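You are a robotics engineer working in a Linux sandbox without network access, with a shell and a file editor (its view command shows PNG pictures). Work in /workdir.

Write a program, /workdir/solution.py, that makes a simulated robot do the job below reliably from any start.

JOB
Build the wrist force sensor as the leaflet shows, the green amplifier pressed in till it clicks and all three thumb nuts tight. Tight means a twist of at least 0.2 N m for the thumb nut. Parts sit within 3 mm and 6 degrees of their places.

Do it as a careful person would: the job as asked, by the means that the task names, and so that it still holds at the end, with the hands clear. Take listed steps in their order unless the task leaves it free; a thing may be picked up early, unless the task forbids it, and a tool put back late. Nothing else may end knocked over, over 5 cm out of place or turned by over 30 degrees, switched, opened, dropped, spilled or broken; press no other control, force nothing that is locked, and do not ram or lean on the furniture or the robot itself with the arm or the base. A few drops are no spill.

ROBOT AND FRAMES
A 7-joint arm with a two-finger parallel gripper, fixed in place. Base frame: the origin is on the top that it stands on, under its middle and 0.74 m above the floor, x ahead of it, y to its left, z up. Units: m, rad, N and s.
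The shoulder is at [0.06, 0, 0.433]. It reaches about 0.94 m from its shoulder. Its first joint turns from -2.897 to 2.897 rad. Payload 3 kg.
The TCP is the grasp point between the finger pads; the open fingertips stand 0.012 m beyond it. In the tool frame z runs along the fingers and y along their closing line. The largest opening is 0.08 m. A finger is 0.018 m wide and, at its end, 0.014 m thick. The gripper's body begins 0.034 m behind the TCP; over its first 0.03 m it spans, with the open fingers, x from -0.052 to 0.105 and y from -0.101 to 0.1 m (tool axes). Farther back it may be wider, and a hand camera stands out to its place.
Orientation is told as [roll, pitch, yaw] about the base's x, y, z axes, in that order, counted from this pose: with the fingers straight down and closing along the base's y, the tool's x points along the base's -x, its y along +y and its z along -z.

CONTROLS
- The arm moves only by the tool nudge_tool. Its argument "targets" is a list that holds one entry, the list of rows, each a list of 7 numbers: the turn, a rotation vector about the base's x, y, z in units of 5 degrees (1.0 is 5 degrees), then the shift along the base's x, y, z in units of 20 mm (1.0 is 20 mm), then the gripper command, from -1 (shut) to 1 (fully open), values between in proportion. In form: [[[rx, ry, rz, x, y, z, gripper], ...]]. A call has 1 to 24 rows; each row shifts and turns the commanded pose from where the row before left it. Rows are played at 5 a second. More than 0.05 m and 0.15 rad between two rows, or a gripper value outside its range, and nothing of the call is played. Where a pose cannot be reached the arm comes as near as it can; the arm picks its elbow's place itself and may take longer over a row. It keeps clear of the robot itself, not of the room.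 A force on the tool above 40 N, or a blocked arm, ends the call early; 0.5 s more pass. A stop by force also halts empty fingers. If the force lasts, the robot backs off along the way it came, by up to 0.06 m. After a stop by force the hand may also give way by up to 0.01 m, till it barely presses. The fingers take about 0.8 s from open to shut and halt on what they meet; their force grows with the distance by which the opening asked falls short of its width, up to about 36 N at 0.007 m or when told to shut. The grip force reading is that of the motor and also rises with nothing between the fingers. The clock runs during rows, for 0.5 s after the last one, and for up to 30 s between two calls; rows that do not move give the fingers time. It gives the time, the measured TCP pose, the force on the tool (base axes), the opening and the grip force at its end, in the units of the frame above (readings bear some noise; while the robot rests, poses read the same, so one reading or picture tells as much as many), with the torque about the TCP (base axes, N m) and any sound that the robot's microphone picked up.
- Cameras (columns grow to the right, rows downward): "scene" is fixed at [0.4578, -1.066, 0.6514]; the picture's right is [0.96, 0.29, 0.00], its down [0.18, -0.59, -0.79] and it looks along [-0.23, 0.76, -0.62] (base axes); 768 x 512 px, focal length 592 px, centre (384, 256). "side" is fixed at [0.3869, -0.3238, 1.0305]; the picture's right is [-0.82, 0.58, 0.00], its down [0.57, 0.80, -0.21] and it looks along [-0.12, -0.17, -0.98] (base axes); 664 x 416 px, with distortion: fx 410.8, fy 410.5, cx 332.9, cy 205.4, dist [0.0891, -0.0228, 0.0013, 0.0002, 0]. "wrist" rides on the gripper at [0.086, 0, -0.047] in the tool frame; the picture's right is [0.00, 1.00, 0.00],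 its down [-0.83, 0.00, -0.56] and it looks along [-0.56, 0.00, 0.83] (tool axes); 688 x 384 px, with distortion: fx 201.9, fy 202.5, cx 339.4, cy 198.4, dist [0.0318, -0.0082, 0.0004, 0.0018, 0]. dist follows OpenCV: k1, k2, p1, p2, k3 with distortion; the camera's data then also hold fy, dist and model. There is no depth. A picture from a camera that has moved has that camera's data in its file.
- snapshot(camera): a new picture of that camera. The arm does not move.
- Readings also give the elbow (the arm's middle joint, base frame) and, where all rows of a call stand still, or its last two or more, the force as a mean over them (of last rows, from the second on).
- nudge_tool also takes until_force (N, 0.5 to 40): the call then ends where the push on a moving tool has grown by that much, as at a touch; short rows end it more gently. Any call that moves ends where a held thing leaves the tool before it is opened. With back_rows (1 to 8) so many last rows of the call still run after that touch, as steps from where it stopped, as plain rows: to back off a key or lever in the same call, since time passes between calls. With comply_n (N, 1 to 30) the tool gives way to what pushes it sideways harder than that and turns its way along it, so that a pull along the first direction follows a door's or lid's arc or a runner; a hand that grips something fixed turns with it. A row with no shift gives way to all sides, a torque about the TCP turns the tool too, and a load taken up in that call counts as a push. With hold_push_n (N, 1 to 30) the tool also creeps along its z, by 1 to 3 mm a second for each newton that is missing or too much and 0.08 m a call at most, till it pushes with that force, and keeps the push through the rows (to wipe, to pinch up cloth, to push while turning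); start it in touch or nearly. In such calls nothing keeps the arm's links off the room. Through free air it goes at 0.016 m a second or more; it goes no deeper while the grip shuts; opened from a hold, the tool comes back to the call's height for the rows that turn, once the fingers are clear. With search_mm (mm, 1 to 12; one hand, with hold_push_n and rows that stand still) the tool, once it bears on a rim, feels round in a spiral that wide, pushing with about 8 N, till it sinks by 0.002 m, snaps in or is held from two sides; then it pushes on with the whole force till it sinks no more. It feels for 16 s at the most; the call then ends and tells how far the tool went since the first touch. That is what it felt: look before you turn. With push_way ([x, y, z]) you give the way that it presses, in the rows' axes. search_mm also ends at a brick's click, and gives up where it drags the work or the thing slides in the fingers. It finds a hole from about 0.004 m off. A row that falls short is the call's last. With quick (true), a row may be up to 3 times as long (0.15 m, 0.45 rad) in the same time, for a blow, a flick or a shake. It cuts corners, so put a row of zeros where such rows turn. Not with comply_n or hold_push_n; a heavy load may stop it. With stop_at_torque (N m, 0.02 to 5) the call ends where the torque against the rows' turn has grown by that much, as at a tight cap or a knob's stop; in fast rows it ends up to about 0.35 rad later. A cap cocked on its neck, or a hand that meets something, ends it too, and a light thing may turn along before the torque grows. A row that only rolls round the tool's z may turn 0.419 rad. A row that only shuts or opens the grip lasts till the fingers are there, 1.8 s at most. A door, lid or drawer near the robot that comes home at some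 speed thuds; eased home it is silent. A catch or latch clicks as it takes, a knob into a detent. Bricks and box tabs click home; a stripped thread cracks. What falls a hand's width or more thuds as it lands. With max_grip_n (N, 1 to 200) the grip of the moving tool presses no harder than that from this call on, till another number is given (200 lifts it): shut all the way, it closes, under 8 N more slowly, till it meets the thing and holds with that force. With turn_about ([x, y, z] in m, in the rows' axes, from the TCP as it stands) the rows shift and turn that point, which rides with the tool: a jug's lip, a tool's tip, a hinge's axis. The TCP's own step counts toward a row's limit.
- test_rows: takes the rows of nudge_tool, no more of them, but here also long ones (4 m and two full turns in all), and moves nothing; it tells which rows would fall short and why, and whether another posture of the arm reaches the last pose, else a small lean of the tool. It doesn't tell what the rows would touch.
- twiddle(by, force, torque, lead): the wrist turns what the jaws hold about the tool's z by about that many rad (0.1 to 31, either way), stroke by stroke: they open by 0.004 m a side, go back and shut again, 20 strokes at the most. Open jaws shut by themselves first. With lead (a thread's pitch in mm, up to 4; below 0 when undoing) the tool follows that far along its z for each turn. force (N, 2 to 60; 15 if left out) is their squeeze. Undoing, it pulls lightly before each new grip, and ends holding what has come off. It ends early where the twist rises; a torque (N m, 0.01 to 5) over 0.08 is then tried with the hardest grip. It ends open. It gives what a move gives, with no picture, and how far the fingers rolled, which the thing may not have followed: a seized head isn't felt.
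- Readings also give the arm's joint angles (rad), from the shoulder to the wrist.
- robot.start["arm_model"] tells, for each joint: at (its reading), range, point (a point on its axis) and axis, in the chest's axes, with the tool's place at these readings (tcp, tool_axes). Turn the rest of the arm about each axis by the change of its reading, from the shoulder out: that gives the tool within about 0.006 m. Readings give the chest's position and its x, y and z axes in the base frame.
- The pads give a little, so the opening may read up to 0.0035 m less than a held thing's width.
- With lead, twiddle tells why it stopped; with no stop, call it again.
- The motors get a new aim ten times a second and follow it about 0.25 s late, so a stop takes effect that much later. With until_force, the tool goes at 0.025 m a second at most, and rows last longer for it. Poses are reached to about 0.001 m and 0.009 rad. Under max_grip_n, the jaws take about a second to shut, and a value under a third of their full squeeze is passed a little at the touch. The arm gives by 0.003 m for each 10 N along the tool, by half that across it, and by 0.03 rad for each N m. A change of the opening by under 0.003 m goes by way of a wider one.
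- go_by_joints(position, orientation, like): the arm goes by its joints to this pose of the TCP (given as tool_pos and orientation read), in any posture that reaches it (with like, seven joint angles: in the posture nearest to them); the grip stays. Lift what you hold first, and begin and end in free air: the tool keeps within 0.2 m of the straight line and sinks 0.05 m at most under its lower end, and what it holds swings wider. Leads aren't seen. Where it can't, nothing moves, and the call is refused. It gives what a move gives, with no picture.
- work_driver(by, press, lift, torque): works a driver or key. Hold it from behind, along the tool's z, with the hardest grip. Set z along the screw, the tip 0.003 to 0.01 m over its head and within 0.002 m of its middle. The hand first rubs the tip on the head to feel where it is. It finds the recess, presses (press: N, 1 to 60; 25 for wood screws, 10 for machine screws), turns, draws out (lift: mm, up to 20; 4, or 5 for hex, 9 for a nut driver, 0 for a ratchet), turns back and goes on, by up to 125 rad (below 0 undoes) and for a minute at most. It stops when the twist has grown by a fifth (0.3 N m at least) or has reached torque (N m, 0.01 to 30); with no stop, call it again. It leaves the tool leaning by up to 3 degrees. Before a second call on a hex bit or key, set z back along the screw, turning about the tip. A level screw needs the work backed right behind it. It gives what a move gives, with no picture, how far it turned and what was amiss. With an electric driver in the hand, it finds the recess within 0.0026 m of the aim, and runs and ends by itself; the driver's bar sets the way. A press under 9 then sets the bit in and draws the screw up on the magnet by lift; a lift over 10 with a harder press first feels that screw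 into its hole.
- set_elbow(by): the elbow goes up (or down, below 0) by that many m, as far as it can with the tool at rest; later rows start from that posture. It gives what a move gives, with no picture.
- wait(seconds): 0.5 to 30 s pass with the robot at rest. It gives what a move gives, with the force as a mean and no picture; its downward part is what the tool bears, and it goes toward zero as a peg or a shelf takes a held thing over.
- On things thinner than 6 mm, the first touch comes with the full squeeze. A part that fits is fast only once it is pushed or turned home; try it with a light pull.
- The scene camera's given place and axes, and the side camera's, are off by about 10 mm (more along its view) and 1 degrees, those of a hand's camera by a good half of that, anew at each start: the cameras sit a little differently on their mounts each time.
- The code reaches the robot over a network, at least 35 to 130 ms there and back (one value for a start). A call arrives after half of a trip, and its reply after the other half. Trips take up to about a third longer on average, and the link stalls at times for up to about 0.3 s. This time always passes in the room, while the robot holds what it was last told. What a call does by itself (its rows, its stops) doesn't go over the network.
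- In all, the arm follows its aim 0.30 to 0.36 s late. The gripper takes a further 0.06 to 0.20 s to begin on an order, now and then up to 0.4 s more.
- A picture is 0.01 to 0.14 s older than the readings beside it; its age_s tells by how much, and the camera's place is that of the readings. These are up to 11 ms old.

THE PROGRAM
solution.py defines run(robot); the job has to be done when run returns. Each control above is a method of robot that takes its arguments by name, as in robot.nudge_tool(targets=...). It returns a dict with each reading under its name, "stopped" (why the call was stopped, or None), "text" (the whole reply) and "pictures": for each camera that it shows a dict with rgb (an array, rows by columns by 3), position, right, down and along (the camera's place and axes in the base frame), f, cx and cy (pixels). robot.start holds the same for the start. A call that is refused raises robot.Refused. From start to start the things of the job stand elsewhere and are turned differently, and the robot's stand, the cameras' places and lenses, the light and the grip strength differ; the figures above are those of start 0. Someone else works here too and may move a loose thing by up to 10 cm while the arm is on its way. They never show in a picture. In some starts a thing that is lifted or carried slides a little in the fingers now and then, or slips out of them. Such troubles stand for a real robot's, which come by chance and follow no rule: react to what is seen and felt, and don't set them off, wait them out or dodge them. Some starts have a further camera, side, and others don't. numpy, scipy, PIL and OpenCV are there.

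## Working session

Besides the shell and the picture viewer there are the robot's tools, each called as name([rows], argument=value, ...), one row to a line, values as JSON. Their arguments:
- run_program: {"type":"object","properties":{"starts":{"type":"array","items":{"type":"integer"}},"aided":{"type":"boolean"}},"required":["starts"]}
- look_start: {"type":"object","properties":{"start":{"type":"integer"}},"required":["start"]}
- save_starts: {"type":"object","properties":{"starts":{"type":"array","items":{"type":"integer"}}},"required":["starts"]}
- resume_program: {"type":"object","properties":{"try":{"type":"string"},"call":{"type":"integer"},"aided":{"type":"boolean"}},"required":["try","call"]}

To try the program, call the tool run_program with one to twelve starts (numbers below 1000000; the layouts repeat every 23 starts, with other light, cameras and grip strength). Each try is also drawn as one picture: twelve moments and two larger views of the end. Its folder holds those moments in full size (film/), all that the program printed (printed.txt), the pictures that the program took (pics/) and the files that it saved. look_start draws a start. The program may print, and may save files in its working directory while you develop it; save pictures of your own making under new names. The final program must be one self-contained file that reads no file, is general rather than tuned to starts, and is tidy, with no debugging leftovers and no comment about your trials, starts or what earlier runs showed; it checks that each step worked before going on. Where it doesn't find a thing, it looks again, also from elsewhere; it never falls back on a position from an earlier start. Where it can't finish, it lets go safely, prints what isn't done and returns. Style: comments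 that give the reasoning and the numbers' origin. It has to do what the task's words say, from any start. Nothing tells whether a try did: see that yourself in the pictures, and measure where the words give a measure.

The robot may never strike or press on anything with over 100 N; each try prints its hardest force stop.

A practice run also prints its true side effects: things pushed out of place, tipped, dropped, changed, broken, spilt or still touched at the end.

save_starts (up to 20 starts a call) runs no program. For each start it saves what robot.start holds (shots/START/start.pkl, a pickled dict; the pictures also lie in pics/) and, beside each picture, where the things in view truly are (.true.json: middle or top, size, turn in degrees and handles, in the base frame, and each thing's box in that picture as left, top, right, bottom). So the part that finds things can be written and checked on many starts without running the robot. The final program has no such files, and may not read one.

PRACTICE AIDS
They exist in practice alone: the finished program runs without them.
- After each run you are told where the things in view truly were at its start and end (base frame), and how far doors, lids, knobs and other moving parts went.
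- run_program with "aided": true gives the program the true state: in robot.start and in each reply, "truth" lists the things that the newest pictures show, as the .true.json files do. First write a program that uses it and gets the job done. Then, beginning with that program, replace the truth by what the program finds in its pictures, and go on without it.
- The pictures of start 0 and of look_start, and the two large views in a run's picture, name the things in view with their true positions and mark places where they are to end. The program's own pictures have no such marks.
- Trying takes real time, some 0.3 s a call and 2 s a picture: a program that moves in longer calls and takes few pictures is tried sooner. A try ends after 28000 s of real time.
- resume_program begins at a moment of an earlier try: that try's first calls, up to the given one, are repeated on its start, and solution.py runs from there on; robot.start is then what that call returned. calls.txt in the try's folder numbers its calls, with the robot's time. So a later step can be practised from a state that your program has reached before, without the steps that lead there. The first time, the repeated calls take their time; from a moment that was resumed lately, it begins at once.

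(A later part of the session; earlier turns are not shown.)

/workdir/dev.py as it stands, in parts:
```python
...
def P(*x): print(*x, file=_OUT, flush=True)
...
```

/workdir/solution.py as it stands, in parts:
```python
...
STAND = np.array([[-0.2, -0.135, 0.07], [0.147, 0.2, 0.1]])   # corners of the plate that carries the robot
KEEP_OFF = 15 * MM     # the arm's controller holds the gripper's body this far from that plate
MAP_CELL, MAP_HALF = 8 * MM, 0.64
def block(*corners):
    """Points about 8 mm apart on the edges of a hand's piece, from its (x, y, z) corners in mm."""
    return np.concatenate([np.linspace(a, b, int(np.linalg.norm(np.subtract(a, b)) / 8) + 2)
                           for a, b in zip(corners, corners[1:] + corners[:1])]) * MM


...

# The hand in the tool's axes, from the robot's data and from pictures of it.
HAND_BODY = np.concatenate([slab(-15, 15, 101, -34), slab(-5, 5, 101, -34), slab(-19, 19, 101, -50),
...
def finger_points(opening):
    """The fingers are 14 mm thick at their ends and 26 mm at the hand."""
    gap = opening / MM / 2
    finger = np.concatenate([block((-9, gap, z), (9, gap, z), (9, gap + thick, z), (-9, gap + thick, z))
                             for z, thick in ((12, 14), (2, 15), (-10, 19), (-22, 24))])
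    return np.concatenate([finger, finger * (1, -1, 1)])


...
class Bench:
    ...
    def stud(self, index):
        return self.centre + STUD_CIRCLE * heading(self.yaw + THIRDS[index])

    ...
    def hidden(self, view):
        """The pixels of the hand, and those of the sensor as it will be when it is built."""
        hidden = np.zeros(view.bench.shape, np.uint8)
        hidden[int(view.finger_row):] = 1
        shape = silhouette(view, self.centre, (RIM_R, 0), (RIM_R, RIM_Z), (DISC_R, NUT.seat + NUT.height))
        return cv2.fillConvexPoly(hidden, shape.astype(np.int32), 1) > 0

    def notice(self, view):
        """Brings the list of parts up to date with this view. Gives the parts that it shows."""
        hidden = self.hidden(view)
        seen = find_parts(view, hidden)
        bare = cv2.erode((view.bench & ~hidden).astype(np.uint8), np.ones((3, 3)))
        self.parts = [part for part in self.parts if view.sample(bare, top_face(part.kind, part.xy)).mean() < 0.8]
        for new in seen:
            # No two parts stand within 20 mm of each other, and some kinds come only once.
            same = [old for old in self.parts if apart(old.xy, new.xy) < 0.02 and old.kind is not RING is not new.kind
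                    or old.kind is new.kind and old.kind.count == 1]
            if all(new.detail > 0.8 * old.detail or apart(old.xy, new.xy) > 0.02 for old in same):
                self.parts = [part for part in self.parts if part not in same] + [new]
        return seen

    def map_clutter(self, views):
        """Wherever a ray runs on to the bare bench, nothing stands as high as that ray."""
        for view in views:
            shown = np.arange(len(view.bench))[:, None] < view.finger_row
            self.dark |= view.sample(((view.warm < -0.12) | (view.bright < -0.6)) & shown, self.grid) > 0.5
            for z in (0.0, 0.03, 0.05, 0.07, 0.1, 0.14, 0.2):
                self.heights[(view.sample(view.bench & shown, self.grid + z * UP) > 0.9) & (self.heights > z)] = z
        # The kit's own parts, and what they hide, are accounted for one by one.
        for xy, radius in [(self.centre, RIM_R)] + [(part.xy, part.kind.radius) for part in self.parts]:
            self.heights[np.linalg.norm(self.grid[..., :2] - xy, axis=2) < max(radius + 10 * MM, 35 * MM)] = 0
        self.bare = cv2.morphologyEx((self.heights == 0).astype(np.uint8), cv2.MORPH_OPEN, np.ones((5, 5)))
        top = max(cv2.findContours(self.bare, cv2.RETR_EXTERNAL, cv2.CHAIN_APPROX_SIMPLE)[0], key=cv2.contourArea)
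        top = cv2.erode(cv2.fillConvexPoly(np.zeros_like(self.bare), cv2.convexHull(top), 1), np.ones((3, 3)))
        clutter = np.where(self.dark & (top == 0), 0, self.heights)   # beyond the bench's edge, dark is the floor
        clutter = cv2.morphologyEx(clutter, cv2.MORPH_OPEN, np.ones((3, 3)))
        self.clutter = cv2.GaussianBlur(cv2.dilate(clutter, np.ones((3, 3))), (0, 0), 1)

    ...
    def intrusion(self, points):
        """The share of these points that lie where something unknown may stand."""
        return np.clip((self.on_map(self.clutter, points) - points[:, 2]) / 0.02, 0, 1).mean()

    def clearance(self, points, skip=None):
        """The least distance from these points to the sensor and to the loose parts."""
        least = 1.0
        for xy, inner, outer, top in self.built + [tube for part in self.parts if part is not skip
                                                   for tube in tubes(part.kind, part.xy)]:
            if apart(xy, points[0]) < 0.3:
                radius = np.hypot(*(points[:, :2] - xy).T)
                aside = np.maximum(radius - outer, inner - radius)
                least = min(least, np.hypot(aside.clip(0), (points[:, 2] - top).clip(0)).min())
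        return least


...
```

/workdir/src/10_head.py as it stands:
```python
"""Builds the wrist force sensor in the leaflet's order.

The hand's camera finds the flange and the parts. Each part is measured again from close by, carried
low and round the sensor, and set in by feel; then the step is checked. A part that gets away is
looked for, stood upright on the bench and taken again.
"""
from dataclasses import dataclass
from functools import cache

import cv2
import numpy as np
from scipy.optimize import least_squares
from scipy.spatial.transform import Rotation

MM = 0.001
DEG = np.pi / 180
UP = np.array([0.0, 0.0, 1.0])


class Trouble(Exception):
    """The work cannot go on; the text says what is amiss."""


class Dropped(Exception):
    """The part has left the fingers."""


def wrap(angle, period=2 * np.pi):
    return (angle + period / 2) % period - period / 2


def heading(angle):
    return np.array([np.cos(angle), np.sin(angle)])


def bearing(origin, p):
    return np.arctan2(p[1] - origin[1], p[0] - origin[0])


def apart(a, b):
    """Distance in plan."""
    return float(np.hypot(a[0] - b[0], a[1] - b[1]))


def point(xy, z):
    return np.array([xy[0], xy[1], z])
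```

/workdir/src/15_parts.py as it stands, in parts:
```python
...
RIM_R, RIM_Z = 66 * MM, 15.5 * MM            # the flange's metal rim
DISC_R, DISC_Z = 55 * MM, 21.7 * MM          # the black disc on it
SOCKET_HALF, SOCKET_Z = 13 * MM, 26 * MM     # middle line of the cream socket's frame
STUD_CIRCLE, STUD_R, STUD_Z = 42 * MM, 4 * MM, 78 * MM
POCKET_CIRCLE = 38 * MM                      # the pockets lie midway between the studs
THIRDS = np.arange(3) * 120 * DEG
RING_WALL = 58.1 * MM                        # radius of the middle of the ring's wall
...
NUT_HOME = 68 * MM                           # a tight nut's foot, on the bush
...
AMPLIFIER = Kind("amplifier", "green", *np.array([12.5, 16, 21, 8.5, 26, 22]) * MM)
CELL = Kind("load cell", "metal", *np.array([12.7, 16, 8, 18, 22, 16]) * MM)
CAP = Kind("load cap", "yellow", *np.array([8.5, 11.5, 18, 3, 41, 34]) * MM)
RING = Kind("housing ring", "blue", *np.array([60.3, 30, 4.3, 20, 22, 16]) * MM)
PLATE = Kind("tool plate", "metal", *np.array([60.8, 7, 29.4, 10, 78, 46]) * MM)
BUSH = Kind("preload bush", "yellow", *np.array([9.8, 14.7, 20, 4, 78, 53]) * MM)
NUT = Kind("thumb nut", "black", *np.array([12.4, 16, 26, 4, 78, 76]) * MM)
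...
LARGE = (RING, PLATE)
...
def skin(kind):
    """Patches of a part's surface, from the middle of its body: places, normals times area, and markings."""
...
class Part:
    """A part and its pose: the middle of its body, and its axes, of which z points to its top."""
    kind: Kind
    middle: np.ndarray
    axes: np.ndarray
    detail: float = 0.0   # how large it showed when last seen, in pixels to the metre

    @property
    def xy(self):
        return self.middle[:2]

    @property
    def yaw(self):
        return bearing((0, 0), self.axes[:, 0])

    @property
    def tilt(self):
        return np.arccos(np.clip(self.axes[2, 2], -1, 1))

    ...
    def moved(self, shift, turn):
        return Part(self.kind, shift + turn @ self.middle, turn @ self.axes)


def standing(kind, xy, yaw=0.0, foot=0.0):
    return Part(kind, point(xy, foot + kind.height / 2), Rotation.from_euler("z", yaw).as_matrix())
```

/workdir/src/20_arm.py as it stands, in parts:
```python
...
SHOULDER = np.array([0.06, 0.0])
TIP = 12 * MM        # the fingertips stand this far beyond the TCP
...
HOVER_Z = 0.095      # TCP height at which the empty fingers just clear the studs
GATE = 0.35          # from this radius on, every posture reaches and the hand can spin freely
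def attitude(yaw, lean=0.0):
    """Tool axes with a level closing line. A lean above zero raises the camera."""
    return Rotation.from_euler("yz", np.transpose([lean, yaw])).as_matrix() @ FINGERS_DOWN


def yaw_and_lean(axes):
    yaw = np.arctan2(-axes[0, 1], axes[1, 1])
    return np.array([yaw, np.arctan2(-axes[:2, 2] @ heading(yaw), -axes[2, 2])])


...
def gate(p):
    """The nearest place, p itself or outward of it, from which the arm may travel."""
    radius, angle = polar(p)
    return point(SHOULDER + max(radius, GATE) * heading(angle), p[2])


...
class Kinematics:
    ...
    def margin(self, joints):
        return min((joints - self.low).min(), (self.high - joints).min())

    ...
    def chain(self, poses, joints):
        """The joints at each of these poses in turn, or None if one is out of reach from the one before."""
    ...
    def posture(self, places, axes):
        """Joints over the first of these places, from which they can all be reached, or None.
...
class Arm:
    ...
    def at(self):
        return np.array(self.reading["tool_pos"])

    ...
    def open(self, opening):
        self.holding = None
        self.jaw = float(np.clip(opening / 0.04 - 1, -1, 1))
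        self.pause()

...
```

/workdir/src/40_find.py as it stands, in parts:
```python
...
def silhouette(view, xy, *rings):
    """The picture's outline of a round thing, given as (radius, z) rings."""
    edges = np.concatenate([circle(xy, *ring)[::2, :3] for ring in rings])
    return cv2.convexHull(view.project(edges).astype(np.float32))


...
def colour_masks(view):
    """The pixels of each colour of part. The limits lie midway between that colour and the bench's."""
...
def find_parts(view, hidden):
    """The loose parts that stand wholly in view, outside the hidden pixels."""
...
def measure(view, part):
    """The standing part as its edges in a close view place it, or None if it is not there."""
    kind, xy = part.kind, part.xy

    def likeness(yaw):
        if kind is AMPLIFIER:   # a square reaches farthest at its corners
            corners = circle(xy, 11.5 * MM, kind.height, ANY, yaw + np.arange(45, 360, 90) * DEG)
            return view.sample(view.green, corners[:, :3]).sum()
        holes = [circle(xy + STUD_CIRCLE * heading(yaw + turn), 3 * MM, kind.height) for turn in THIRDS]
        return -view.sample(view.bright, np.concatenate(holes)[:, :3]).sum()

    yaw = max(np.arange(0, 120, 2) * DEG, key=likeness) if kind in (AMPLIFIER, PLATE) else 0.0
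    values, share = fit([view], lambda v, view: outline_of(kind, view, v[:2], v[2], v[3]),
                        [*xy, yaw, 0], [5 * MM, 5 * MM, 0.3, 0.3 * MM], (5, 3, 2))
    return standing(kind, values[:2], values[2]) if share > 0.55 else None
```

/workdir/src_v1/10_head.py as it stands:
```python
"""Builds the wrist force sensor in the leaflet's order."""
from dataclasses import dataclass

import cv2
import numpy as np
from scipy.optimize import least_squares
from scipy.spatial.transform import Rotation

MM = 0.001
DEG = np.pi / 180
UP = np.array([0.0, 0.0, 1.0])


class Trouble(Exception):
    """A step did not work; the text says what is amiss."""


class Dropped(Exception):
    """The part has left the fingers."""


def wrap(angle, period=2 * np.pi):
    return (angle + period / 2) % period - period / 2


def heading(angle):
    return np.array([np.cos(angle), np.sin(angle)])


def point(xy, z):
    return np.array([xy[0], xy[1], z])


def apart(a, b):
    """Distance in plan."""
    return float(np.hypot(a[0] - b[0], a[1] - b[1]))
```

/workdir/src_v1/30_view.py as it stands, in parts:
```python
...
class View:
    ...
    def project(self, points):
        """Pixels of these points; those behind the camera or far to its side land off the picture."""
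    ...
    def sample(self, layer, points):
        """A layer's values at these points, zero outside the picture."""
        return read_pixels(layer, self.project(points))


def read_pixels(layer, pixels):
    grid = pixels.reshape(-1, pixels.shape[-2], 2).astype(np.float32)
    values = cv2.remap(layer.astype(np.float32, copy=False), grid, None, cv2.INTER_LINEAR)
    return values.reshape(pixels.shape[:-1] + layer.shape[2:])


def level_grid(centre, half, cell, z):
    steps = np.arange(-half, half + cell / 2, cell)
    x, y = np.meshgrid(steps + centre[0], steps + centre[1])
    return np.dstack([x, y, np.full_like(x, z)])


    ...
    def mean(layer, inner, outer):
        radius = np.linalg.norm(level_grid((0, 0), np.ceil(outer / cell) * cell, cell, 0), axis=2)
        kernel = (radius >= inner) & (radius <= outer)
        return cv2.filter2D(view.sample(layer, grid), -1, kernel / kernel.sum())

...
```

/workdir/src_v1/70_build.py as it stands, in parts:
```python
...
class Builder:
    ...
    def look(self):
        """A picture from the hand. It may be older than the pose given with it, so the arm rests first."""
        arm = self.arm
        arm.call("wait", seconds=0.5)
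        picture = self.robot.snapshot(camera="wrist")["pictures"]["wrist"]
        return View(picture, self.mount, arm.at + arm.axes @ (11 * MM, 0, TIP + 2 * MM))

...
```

```bash
cd /workdir && python - <<'E'
import re
def sub(f,a,b,n=1):
    s=open(f).read(); assert s.count(a)>=1,(f,a); open(f,'w').write(s.replace(a,b) if n==0 else s.replace(a,b,n))
sub('src/10_head.py','from functools import cache','from functools import cache, cached_property')
sub('src/10_head.py','''def point(xy, z):
    return np.array([xy[0], xy[1], z])
''','''def point(xy, z):
    return np.array([xy[0], xy[1], z])


def spun(yaw):
    return Rotation.from_euler("z", yaw).as_matrix()


def arc(origin, a, b, step, long_way=False):
    """Places from a to b, about step apart, that go round the origin."""
    first, turn = bearing(origin, a), wrap(bearing(origin, b) - bearing(origin, a))
    turn -= long_way * np.copysign(2 * np.pi, turn)
    radii = apart(a, origin), apart(b, origin)
    count = int(np.ceil(np.hypot(radii[1] - radii[0], max(radii) * turn) / step)) + 1
    return origin + (np.linspace(*radii, count) * heading(first + np.linspace(0, turn, count))).T
''')
sub('src/15_parts.py','''    @property
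    def points(self):
        return self.middle + skin(self.kind)[0] @ self.axes.T
''','''    @cached_property
    def points(self):
        return self.middle + skin(self.kind)[0] @ self.axes.T

    @cached_property
    def tubes(self):
        """Upright tubes that enclose its body, and its pin or boss: place, inner and outer radius, top."""
        beyond = skin(self.kind)[0][:, 2] > self.kind.height / 2 + 0.1 * MM
        tubes = []
        for points in filter(len, (self.points[~beyond], self.points[beyond])):
            xy = points[:, :2].mean(0)
            radius = np.hypot(*(points[:, :2] - xy).T)
            corners = 3 * MM * (self.kind is AMPLIFIER)
            tubes.append((xy, radius.min() * (self.kind is RING), radius.max() + corners, points[:, 2].max()))
        return tubes
''')
sub('src/15_parts.py','Rotation.from_euler("z", yaw).as_matrix())','spun(yaw))')
E
cat > src/45_stray.py <<'E'


# ---------------------------------------------------------------- parts that lie anyhow

def outline_pixels(view, part):
    return cv2.convexHull(view.project(part.points).astype(np.float32))[:, 0]


def evidence(view, kind, known):
    """Two layers, for a part's plain surface and for its markings: above zero where the picture suits.

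    They say nothing, that is zero, where the hand or a known part shows.
    """
    plain = colour_masks(view)[kind.colour]
    marked = (view.bright < -0.3) & ~plain
    if kind is CELL:   # much else is of metal, but nothing else is red, so the band counts most
        marked = (view.warm > 0.3) & (view.green < -0.25)
        plain = plain & ~marked
    layers = np.dstack([2.0 * plain + marked * (kind is CELL) - 1, (2.0 * marked - 1) * (1 + (kind is CELL))])
    unknown = np.ones(plain.shape, np.uint8)
    unknown[int(view.finger_row):] = 0
    for part in known:
        if part.kind.colour == kind.colour:
            cv2.fillConvexPoly(unknown, np.rint(outline_pixels(view, part)).astype(np.int32), 0)
    return cv2.GaussianBlur((layers * cv2.erode(unknown, np.ones((3, 3)))[..., None]).astype(np.float32), (0, 0), 0.6)


def agreement(views, layers, kind, middles, axes):
    """For each pose: the area in the pictures that suits the part less that which does not, and the whole area."""
    places, normals, marks = skin(kind)
    points, normals = (np.einsum("nij,mj->nmi", axes, vectors) for vectors in (places, normals))
    points += middles[:, None]
    suits = whole = 0
    for view, layer in zip(views, layers):
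        rays = view.place - points
        area = (normals * rays).sum(2).clip(0) / np.linalg.norm(rays, axis=2) ** 3
        values = view.sample(layer, points)
        suits += (area * np.where(marks, values[..., 1], values[..., 0])).sum(1)
        whole += area.sum(1)
    return suits, whole


def likeness(views, layers, part):
    """From 1, where the part shows just so, down to -1."""
    suits, whole = agreement(views, layers, part.kind, part.middle[None], part.axes[None])
    return float(suits[0] / whole[0])


def halo(views, layers, part):
    """How much of the part's colour lies round it as well, as round a patch of something larger."""
    rims = []
    for view, layer in zip(views, layers):
        rim = outline_pixels(view, part)
        outward = rim - rim.mean(0)
        rims.append(read_pixels(layer, rim + outward * (0.2 + 3 / np.linalg.norm(outward, axis=1, keepdims=True))))
    return np.concatenate(rims)[:, 0].clip(0).mean()


def stray_spots(views, layers, kind, centre, sensor):
    """The likeliest middles of a part round centre: where all views show its colour, on the bench or on the sensor."""
    cell = (6 if kind in LARGE else 3) * MM
    radius = np.linalg.norm(level_grid((0, 0), 2 * np.ceil(kind.radius / cell) * cell, cell, 0), axis=2) / kind.radius
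    body = (radius < 1) & (radius > 0.8 * (kind is RING))
    around = (radius > 1.4) & (radius < 2)
    kernel = body / body.sum() - around / around.sum()
    grids = np.array([level_grid(centre, 0.24, cell, z) for z in kind.height / 2 + np.arange(0, 90, 10) * MM])
    shown = sum(view.sample(layer[..., int(kind is CELL)].clip(0, 1), grids) for view, layer in zip(views, layers))
    score = np.array([cv2.filter2D(level, -1, kernel) for level in shown])
    score[1:, np.linalg.norm(grids[0, ..., :2] - sensor, axis=2) > RIM_R] = 0
    spots = []
    while len(spots) < 3 and score.max() > 0.3:
        spots.append(grids.reshape(-1, 3)[score.argmax()])
        score[:, np.linalg.norm(grids[0, ..., :2] - spots[-1][:2], axis=2) < 1.5 * kind.radius] = 0
    return spots


def best_pose(views, layers, kind, spot, sensor):
    """Tries many poses round the spot, and then ever closer ones round the better of them.

    A part and the same part upside down look much alike, so each pose is also tried turned over.
    """
    random = np.random.default_rng(0)
    axes = Rotation.random(1500, random_state=random)
    if kind in LARGE:   # they do not fall far enough to end on edge
        axes = Rotation.from_rotvec(random.normal(0, 0.15, (300, 3)))
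    middles = spot + random.normal(0, 2 * MM, (len(axes), 3))
    for spread in np.geomspace(1, 0.06, 14):
        matrices = axes.as_matrix()
        depth = -(matrices[:, 2] @ skin(kind)[0].T).min(1)
        aloft = np.linalg.norm(middles[:, :2] - sensor, axis=1) < RIM_R + 0.7 * kind.radius
        middles[:, 2] = np.where(aloft, np.maximum(middles[:, 2], depth), depth)   # else it rests on the bench
        order = np.argsort(-agreement(views, layers, kind, middles, matrices)[0])
        part = Part(kind, middles[order[0]], matrices[order[0]], np.inf)
        parents = np.repeat(order[:max(4, int(50 * spread))], int(250 / max(4, 50 * spread)))
        change = random.normal(0, spread, (len(parents), 6)) * (np.arange(len(parents)) > 0)[:, None]
        over = (random.random(len(parents)) < 0.2) & change.any(1) & (kind not in LARGE)
        axes = (Rotation.from_rotvec(change[:, 3:] * 3 * MM / kind.radius) * axes[parents]
                * Rotation.from_euler("x", over * np.pi))
        middles = middles[parents] + change[:, :3] * 2.5 * MM
    return part.moved(*(np.zeros(3), np.eye(3))) if False else part


def locate(views, kind, centre, sensor, known):
    """A part of this kind that is none of the known ones, however it lies, or None."""
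    layers = [evidence(view, kind, known) for view in views]
    parts = [best_pose(views, layers, kind, spot, sensor) for spot in stray_spots(views, layers, kind, centre, sensor)]
    scores = [likeness(views, layers, part) - halo(views, layers, part) for part in parts]
    P('RES locate', kind.name, [(np.round(p.middle * 1000, 1).tolist(), round(p.tilt / DEG), round(s, 2)) for p, s in zip(parts, scores)])  #DEV
    if max(scores, default=0) < 0.25:
        return None
    part = parts[np.argmax(scores)]
    if kind in (BUSH, RING) and part.tilt > 90 * DEG:   # these two are the same either way up
        part.axes = part.axes * (1, -1, -1)
    return Part(kind, part.middle, part.axes, np.inf)
E
sed -i 's/    return part.moved(\*(np.zeros(3), np.eye(3))) if False else part/    return part/' src/45_stray.py
cat > src/50_bench.py <<'E'


# ---------------------------------------------------------------- what stands where

STAND = np.array([[-0.2, -0.135, 0.07], [0.147, 0.2, 0.1]])   # corners of the plate that carries the robot
KEEP_OFF = 15 * MM     # the arm's controller holds the gripper's body this far from that plate
MAP_CELL, MAP_HALF = 8 * MM, 0.64
TALLEST = 0.3          # nothing on the bench is as tall, not even the leaflet


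def block(*corners):
    """Points about 8 mm apart on the edges of a hand's piece, from its (x, y, z) corners in mm."""
    return np.concatenate([np.linspace(a, b, int(np.linalg.norm(np.subtract(a, b)) / 8) + 2)
                           for a, b in zip(corners, corners[1:] + corners[:1])]) * MM


def slab(x0, x1, half, z):
    return block((x0, -half, z), (x1, -half, z), (x1, half, z), (x0, half, z))


# The hand in the tool's axes, from the robot's data and from pictures of it.
HAND_BODY = np.concatenate([slab(-15, 15, 101, -34), slab(-5, 5, 101, -34), slab(-19, 19, 101, -50),
                            slab(-25, 25, 101, -72), slab(-30, 30, 101, -92), slab(-52, -34, 17, -43),
                            slab(-52, -34, 17, -64), slab(-52, -34, 17, -85), slab(-55, 55, 60, -130)])
HAND_CAMERA = np.concatenate([block((72, y, -47), (90, y, -37), (105, y, -55), (85, y, -75), (40, y, -100))
                              for y in (-14, 0, 14)])


def finger_points(opening):
    """The fingers are 14 mm thick at their ends and 26 mm at the hand."""
    gap = opening / MM / 2
    finger = np.concatenate([block((-9, gap, z), (9, gap, z), (9, gap + thick, z), (-9, gap + thick, z))
                             for z, thick in ((12, 14), (2, 15), (-10, 19), (-22, 24))])
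    return np.concatenate([finger, finger * (1, -1, 1)])


def stand_distance(points):
    """From the robot's plate; in plan if the points have no height."""
    low, high = STAND[:, :points.shape[-1]]
    return np.linalg.norm(np.maximum(np.maximum(low - points, points - high), 0), axis=-1)


class Bench:
    """The sensor as far as it is built, the loose parts, and a map of how high anything else may be."""

    def __init__(self, centre, yaw):
        self.centre, self.yaw = centre, yaw
        self.fitted = []   # kind and number of each part in the sensor
        self.parts = []
        self.grid = level_grid(centre, MAP_HALF, MAP_CELL, 0)
        self.dark = np.zeros(self.grid.shape[:2], bool)
        self.heights = np.full(self.grid.shape[:2], TALLEST, np.float32)
        self.bare = self.clutter = None

    def seat(self, kind, number):
        """A part as it sits in the sensor. The number tells which pocket or stud."""
        yaw = self.yaw + THIRDS[number] + 60 * DEG * (kind in (CELL, CAP))
        radius = {CELL: POCKET_CIRCLE, CAP: POCKET_CIRCLE, BUSH: STUD_CIRCLE, NUT: STUD_CIRCLE}.get(kind, 0)
        foot = NUT_HOME if kind is NUT and (kind, number) in self.fitted else kind.seat
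        return standing(kind, self.centre + radius * heading(yaw), yaw, foot)

    def known(self):
        return [self.seat(*place) for place in self.fitted] + self.parts

    def tubes(self, skip=None):
        """The flange and the parts as upright tubes: place, inner and outer radius, top."""
        flange = [(self.centre, 0, *size) for size in ((RIM_R, RIM_Z), (DISC_R, DISC_Z), (1.5 * SOCKET_HALF, SOCKET_Z))]
        studs = [(self.centre + STUD_CIRCLE * heading(self.yaw + turn), 0, STUD_R, STUD_Z) for turn in THIRDS]
        return flange + studs + [tube for part in self.known() if part is not skip for tube in part.tubes]

    def hidden(self, view):
        """The pixels of the hand, and those of the sensor as it will be when it is built."""
        hidden = np.zeros(view.bench.shape, np.uint8)
        hidden[int(view.finger_row):] = 1
        shape = silhouette(view, self.centre, (RIM_R, 0), (RIM_R, RIM_Z), (DISC_R, NUT_HOME + NUT.height))
        return cv2.fillConvexPoly(hidden, shape.astype(np.int32), 1) > 0

    def forget_gone(self, view):
        """Strikes the parts off the list where this view shows the bare bench."""
        bare = cv2.erode((view.bench & ~self.hidden(view)).astype(np.uint8), np.ones((3, 3)))
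        self.parts = [part for part in self.parts if view.sample(bare, part.points).mean() < 0.75]

    def notice(self, view):
        """Brings the list of parts up to date with this view."""
        self.forget_gone(view)
        for new in find_parts(view, self.hidden(view)):
            # No two parts stand within 20 mm of each other, and some kinds come only once.
            same = [old for old in self.parts if apart(old.xy, new.xy) < 0.02 and old.kind is not RING is not new.kind
                    or old.kind is new.kind and old.kind in (AMPLIFIER, *LARGE)]
            if all(new.detail > 0.8 * old.detail or apart(old.xy, new.xy) > 0.02 for old in same):
                self.parts = [part for part in self.parts if part not in same] + [new]

    def map_clutter(self, views):
        """Wherever a ray runs on to the bare bench, nothing stands as high as that ray."""
        for view in views:
            shown = np.arange(len(view.bench))[:, None] < view.finger_row
            self.dark |= view.sample(((view.warm < -0.12) | (view.bright < -0.6)) & shown, self.grid) > 0.5
            for z in (0.0, 0.03, 0.05, 0.07, 0.1, 0.14, 0.2):
                self.heights[(view.sample(view.bench & shown, self.grid + z * UP) > 0.9) & (self.heights > z)] = z
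        # The kit's own parts, and what they hide, are accounted for one by one.
        for xy, radius in [(self.centre, RIM_R)] + [(part.xy, part.kind.radius) for part in self.parts]:
            self.heights[self.distance(xy) < max(radius + 10 * MM, 35 * MM)] = 0
        self.bare = cv2.morphologyEx((self.heights == 0).astype(np.uint8), cv2.MORPH_OPEN, np.ones((5, 5)))
        top = max(cv2.findContours(self.bare, cv2.RETR_EXTERNAL, cv2.CHAIN_APPROX_SIMPLE)[0], key=cv2.contourArea)
        top = cv2.erode(cv2.fillConvexPoly(np.zeros_like(self.bare), cv2.convexHull(top), 1), np.ones((3, 3)))
        # Beyond the bench's edge, dark is the floor; and the robot's plate is known.
        free = self.dark & (top == 0) | (stand_distance(self.grid[..., :2]) < 20 * MM)
        clutter = cv2.morphologyEx(np.where(free, 0, self.heights), cv2.MORPH_OPEN, np.ones((3, 3)))
        self.clutter = cv2.GaussianBlur(cv2.dilate(clutter, np.ones((3, 3))), (0, 0), 1)

    def distance(self, xy):
        return np.linalg.norm(self.grid[..., :2] - xy, axis=2)

    def clutter_at(self, points):
        return read_pixels(self.clutter, (points[..., :2] - self.grid[0, 0, :2]) / MAP_CELL)

    def intrusion(self, points):
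        """The share of these points that lie where something unknown may stand."""
        return np.clip((self.clutter_at(points) - points[:, 2]) / 0.02, 0, 1).mean()

    def ceiling(self, a, b):
        """The tallest unknown thing that the hand, 0.11 m in radius, may pass on its way round the shoulder."""
        way = arc(SHOULDER, gate(a), gate(b), 0.03)
        return float(self.clutter[np.any([self.distance(xy) < 0.12 for xy in way], axis=0)].max(initial=0))

    def clearance(self, points, skip=None):
        """The least distance from these points to the sensor and to the loose parts."""
        least = 1.0
        for xy, inner, outer, top in self.tubes(skip):
            if apart(xy, points[0]) < 0.3:
                radius = np.hypot(*(points[:, :2] - xy).T)
                aside = np.maximum(radius - outer, inner - radius)
                least = min(least, np.hypot(aside.clip(0), (points[:, 2] - top).clip(0)).min())
        return least

    def lift_needed(self, points, margin):
        """How far each set of points has to rise to pass over everything by the margin.

        Someone may have moved a part unseen, so the tallest one, the ring, is reckoned with everywhere.
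        """
        top = np.maximum(self.clutter_at(points), RING.height)
        top[stand_distance(points[..., :2]) < KEEP_OFF + 2 * MM] = STAND[1, 2] + KEEP_OFF
        for xy, _, outer, height in self.tubes():
            if height > RING.height:
                top = np.maximum(top, height * (np.linalg.norm(points[..., :2] - xy, axis=-1) < outer + margin))
        return (top + margin - points[..., 2]).max(-1)

    def free_spots(self, kind, near):
        """Places on the bare bench within easy reach, the roomiest and nearest first."""
        room = cv2.distanceTransform(self.bare, cv2.DIST_L2, 5) * MAP_CELL
        for xy, _, outer, _ in self.tubes():
            room = np.minimum(room, self.distance(xy) - outer)
        reach = self.distance(SHOULDER)
        score = np.minimum(room - kind.radius, 0.08) - 0.1 * self.distance(near)
        score[(room < kind.radius + 15 * MM) | (reach < GATE + 0.02) | (reach > 0.66)] = -1
        while score.max() > -1:
            xy = self.grid.reshape(-1, 3)[score.argmax(), :2]
            score[self.distance(xy) < 0.05] = -1
            yield xy
E
cat > src/60_plan.py <<'E'


# ---------------------------------------------------------------- choosing grasps and ways

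# Leaning farther either way, the camera or the hand's back would reach the bench before the fingers.
LEANS = np.array([-25, -15, 0, 15, 30, 40, 50]) * DEG


@dataclass
class Grasp:
    tcp: np.ndarray
    yaw: float
    lean: float
    width: float
    slack: float    # between each open finger and the part
    cost: float = 0.0
    joints: np.ndarray = None

    @property
    def axes(self):
        return attitude(self.yaw, self.lean)

    @property
    def opening(self):
        return self.width + 2 * self.slack

    @property
    def hover(self):
        """Where the hand comes in from, along the fingers, and takes its close look."""
        return self.tcp - self.axes[:, 2] * (max(HOVER_Z - self.tcp[2], 0.04) if self.lean == 0 else 0.09)


def tilts(axis):
    """How far a held part, with this axis in the tool's frame, is off upright at each of the leans."""
    return np.arccos(np.clip(attitude(0 * LEANS, LEANS)[:, 2] @ axis, -1, 1))


def closing_yaws(part):
    """The hand's yaws at which the pads meet the part squarely."""
    kind, axis = part.kind, part.axes[:, 2]
    if kind is AMPLIFIER:
        return [bearing((0, 0), face) + turn for face in part.axes.T if abs(face[2]) < 0.4
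                for turn in (-90 * DEG, 90 * DEG)]
    if kind is PLATE and part.stands:   # so that the fingers end up at least 20 degrees from every stud
        return part.yaw + np.add.outer(np.arange(0, 360, 60), (-10, 0, 10)).ravel() * DEG
    yaws = bearing((0, 0), axis) + np.arange(0, 360, 15) * DEG
    along = abs(axis[:2] @ heading(yaws + 90 * DEG))
    return yaws[(along < 0.18) | (along > 0.98)]


def grasps(part, lean):
    """Every way of taking the part with this lean: by its usual place if it is about upright, else by its middle."""
    kind = part.kind
    upright = part.tilt < 30 * DEG
    # The point 7 mm behind the fingertips goes on the part; their lowest corner sets the height.
    corner = 7 * MM * np.cos(lean) + 9 * MM * abs(np.sin(lean))
    for yaw in closing_yaws(part):
        axes = attitude(yaw, lean)
        if upright:
            tips = part.middle + (kind.grip - kind.height / 2) * part.axes[:, 2]
            anchor, width = tips + corner / part.axes[2, 2] * part.axes[:, 2], kind.width
        else:
            spread = part.points @ axes[:, 1]
            anchor, width = part.middle + (corner - 5 * MM) * UP, np.ptp(spread)
            anchor += ((spread.max() + spread.min()) / 2 - anchor @ axes[:, 1]) * axes[:, 1]
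        for side in (1, -1) if kind is RING else (0,):   # the ring is taken by its wall
            tcp = anchor - (TIP - 7 * MM) * axes[:, 2] - side * RING_WALL * axes[:, 1]
            for slack in (5 * MM, 2.5 * MM):
                yield Grasp(tcp, yaw, lean, width, slack, cost=0.3 * (slack < 3 * MM))


def rate(bench, grasp, part=None):
    """Adds the cost of tight quarters to the grasp. Tells whether the hand fits in at all."""
    way = np.linspace(grasp.tcp, grasp.hover, 7)[[0, 1, 2, 4, 6], None]
    fingers, body, camera = ((piece @ grasp.axes.T + way).reshape(-1, 3)
                             for piece in (finger_points(grasp.opening), HAND_BODY, HAND_CAMERA))
    bulk = np.concatenate([body, camera])
    room = min(stand_distance(body).min() - KEEP_OFF, stand_distance(camera).min() - 4 * MM, bulk[:, 2].min())
    if room > 1.5 * MM:
        room = min(room, bench.clearance(fingers, part), bench.clearance(bulk) - 2 * MM)
    grasp.cost += max(0, 1 - room / (10 * MM)) * 3 + 30 * bench.intrusion(bulk)
    return room > 1.5 * MM


def plan_grasp(bench, arm, part, yaw):
    """The best grasp within reach, or None.

    A standing part is taken with the hand upright if that fits in, as it must else be set down and taken
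    again. A fallen one is taken so that leaning the hand the other way will bring it most nearly upright.
    Of grasps that are much alike, that one wins which is nearest to this yaw and to where the hand is.
    """
    options = [grasp for lean in LEANS for grasp in grasps(part, lean)]
    for grasp in options:
        grasp.cost += 0.1 * abs(wrap(grasp.yaw - yaw)) + 0.4 * (apart(grasp.hover, arm.aim) > 0.02) + abs(grasp.lean)
        grasp.cost += 5 * (grasp.lean != 0) if part.stands else 10 * tilts(grasp.axes.T @ part.axes[:, 2]).min()
    best = None
    for grasp in sorted(options, key=lambda grasp: grasp.cost):
        least = best.cost if best else np.inf
        if grasp.cost < least and rate(bench, grasp, part) and grasp.cost < least:
            grasp.joints = arm.kinematics.posture((grasp.hover, grasp.tcp), grasp.axes)
            best = best if grasp.joints is None else grasp
    return best


def resting_places(bench, arm, held):
    """Poses in which the hand can put down what it holds, the most nearly upright ones first."""
    yaws = yaw_and_lean(arm.axes)[0] + np.array([0, 45, -45, 90, -90, 135, -135, 180]) * DEG
    for lean in LEANS[np.argsort(tilts(held.axes[:, 2]))[:3]]:
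        lowest = (np.concatenate([held.points, finger_points(arm.width)]) @ attitude(0, lean)[2]).min()
        for _, xy in zip(range(8), bench.free_spots(held.kind, arm.at[:2])):
            for yaw in yaws:
                place = Grasp(point(xy - attitude(yaw, lean)[:2] @ held.middle, -lowest), yaw, lean, arm.width, 6 * MM)
                if rate(bench, place) and place.cost < 2.6:
                    place.joints = arm.kinematics.posture((place.hover, place.tcp), place.axes)
                    if place.joints is not None:
                        yield place


def load_points(arm, held):
    return np.concatenate([HAND_BODY, HAND_CAMERA, finger_points(arm.width), held.points])


def margin_for(kind):
    """A part may slide 4 mm down the fingers; tilting by 5 degrees, a large one dips by 5 mm more."""
    return (12 if kind in LARGE else 6) * MM


def low_way(bench, arm, held, tcp, axes):
    """Poses that carry the held part, as low as is safe, to above this pose; or None.

    A part that slips from low down lands upright and near by. On the sensor it would be hard to get at, so
    the way keeps outside it, with the turn of the hand, and comes in from the nearest side.
    """
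    step, radius = 18 * MM, RIM_R + held.kind.radius + 20 * MM
    start, goal = (arm.aim + arm.aim_axes @ held.middle)[:2], (tcp + axes @ held.middle)[:2]

    def outside(xy):
        side = xy if apart(xy, bench.centre) > 10 * MM else start
        return bench.centre + max(radius, apart(xy, bench.centre)) * heading(bearing(bench.centre, side))

    first, last = yaw_and_lean(arm.aim_axes), yaw_and_lean(axes)
    direct = arc(SHOULDER, outside(start), outside(goal), step)
    within = np.flatnonzero(np.linalg.norm(direct - bench.centre, axis=1) < radius - 5 * MM)
    for long_way in (False, True)[:1 + bool(len(within))]:
        way = direct
        if len(within):
            detour = arc(bench.centre, outside(direct[within[0]]), outside(direct[within[-1]]), step, long_way)
            way = np.concatenate([direct[:within[0]], detour, direct[within[-1] + 1:]])
        out, inward = arc(SHOULDER, start, way[0], step)[:-1], arc(SHOULDER, way[-1], goal, step)[1:]
        turn = wrap(last - first)
        for turn in (turn, turn - (np.copysign(2 * np.pi, turn[0]), 0)):
            shares = np.linspace(0, 1, max(2, len(way), int(abs(turn).max() / 0.12) + 1))
            places = np.transpose([np.interp(shares, np.linspace(0, 1, len(way)), way[:, i]) for i in (0, 1)])
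            places = np.concatenate([out, places, inward])
            attitudes = attitude(*(first + np.r_[[0] * len(out), shares, [1] * len(inward)][:, None] * turn).T)
            tcps = np.c_[places - attitudes[:, :2] @ held.middle, np.zeros(len(places))]
            points = np.einsum("nij,mj->nmi", attitudes, load_points(arm, held)) + tcps[:, None]
            heights = bench.lift_needed(points, margin_for(held.kind))
            heights[0] = max(heights[0], arm.aim[2])
            rows = np.arange(len(heights))   # it climbs ahead of each obstacle, one step a row
            tcps[:, 2] = (heights - step * abs(rows[:, None] - rows)).max(1)
            poses = list(zip(tcps, attitudes))
            if arm.kinematics.chain(poses + [(tcp, axes)], arm.joints):
                return poses
    return None
E
sed -i 's/    def likeness(yaw):/    def suits(yaw):/; s/key=likeness)/key=suits)/' src/40_find.py; cat src/70_build.py >/dev/null
```

```text
(no output)
```

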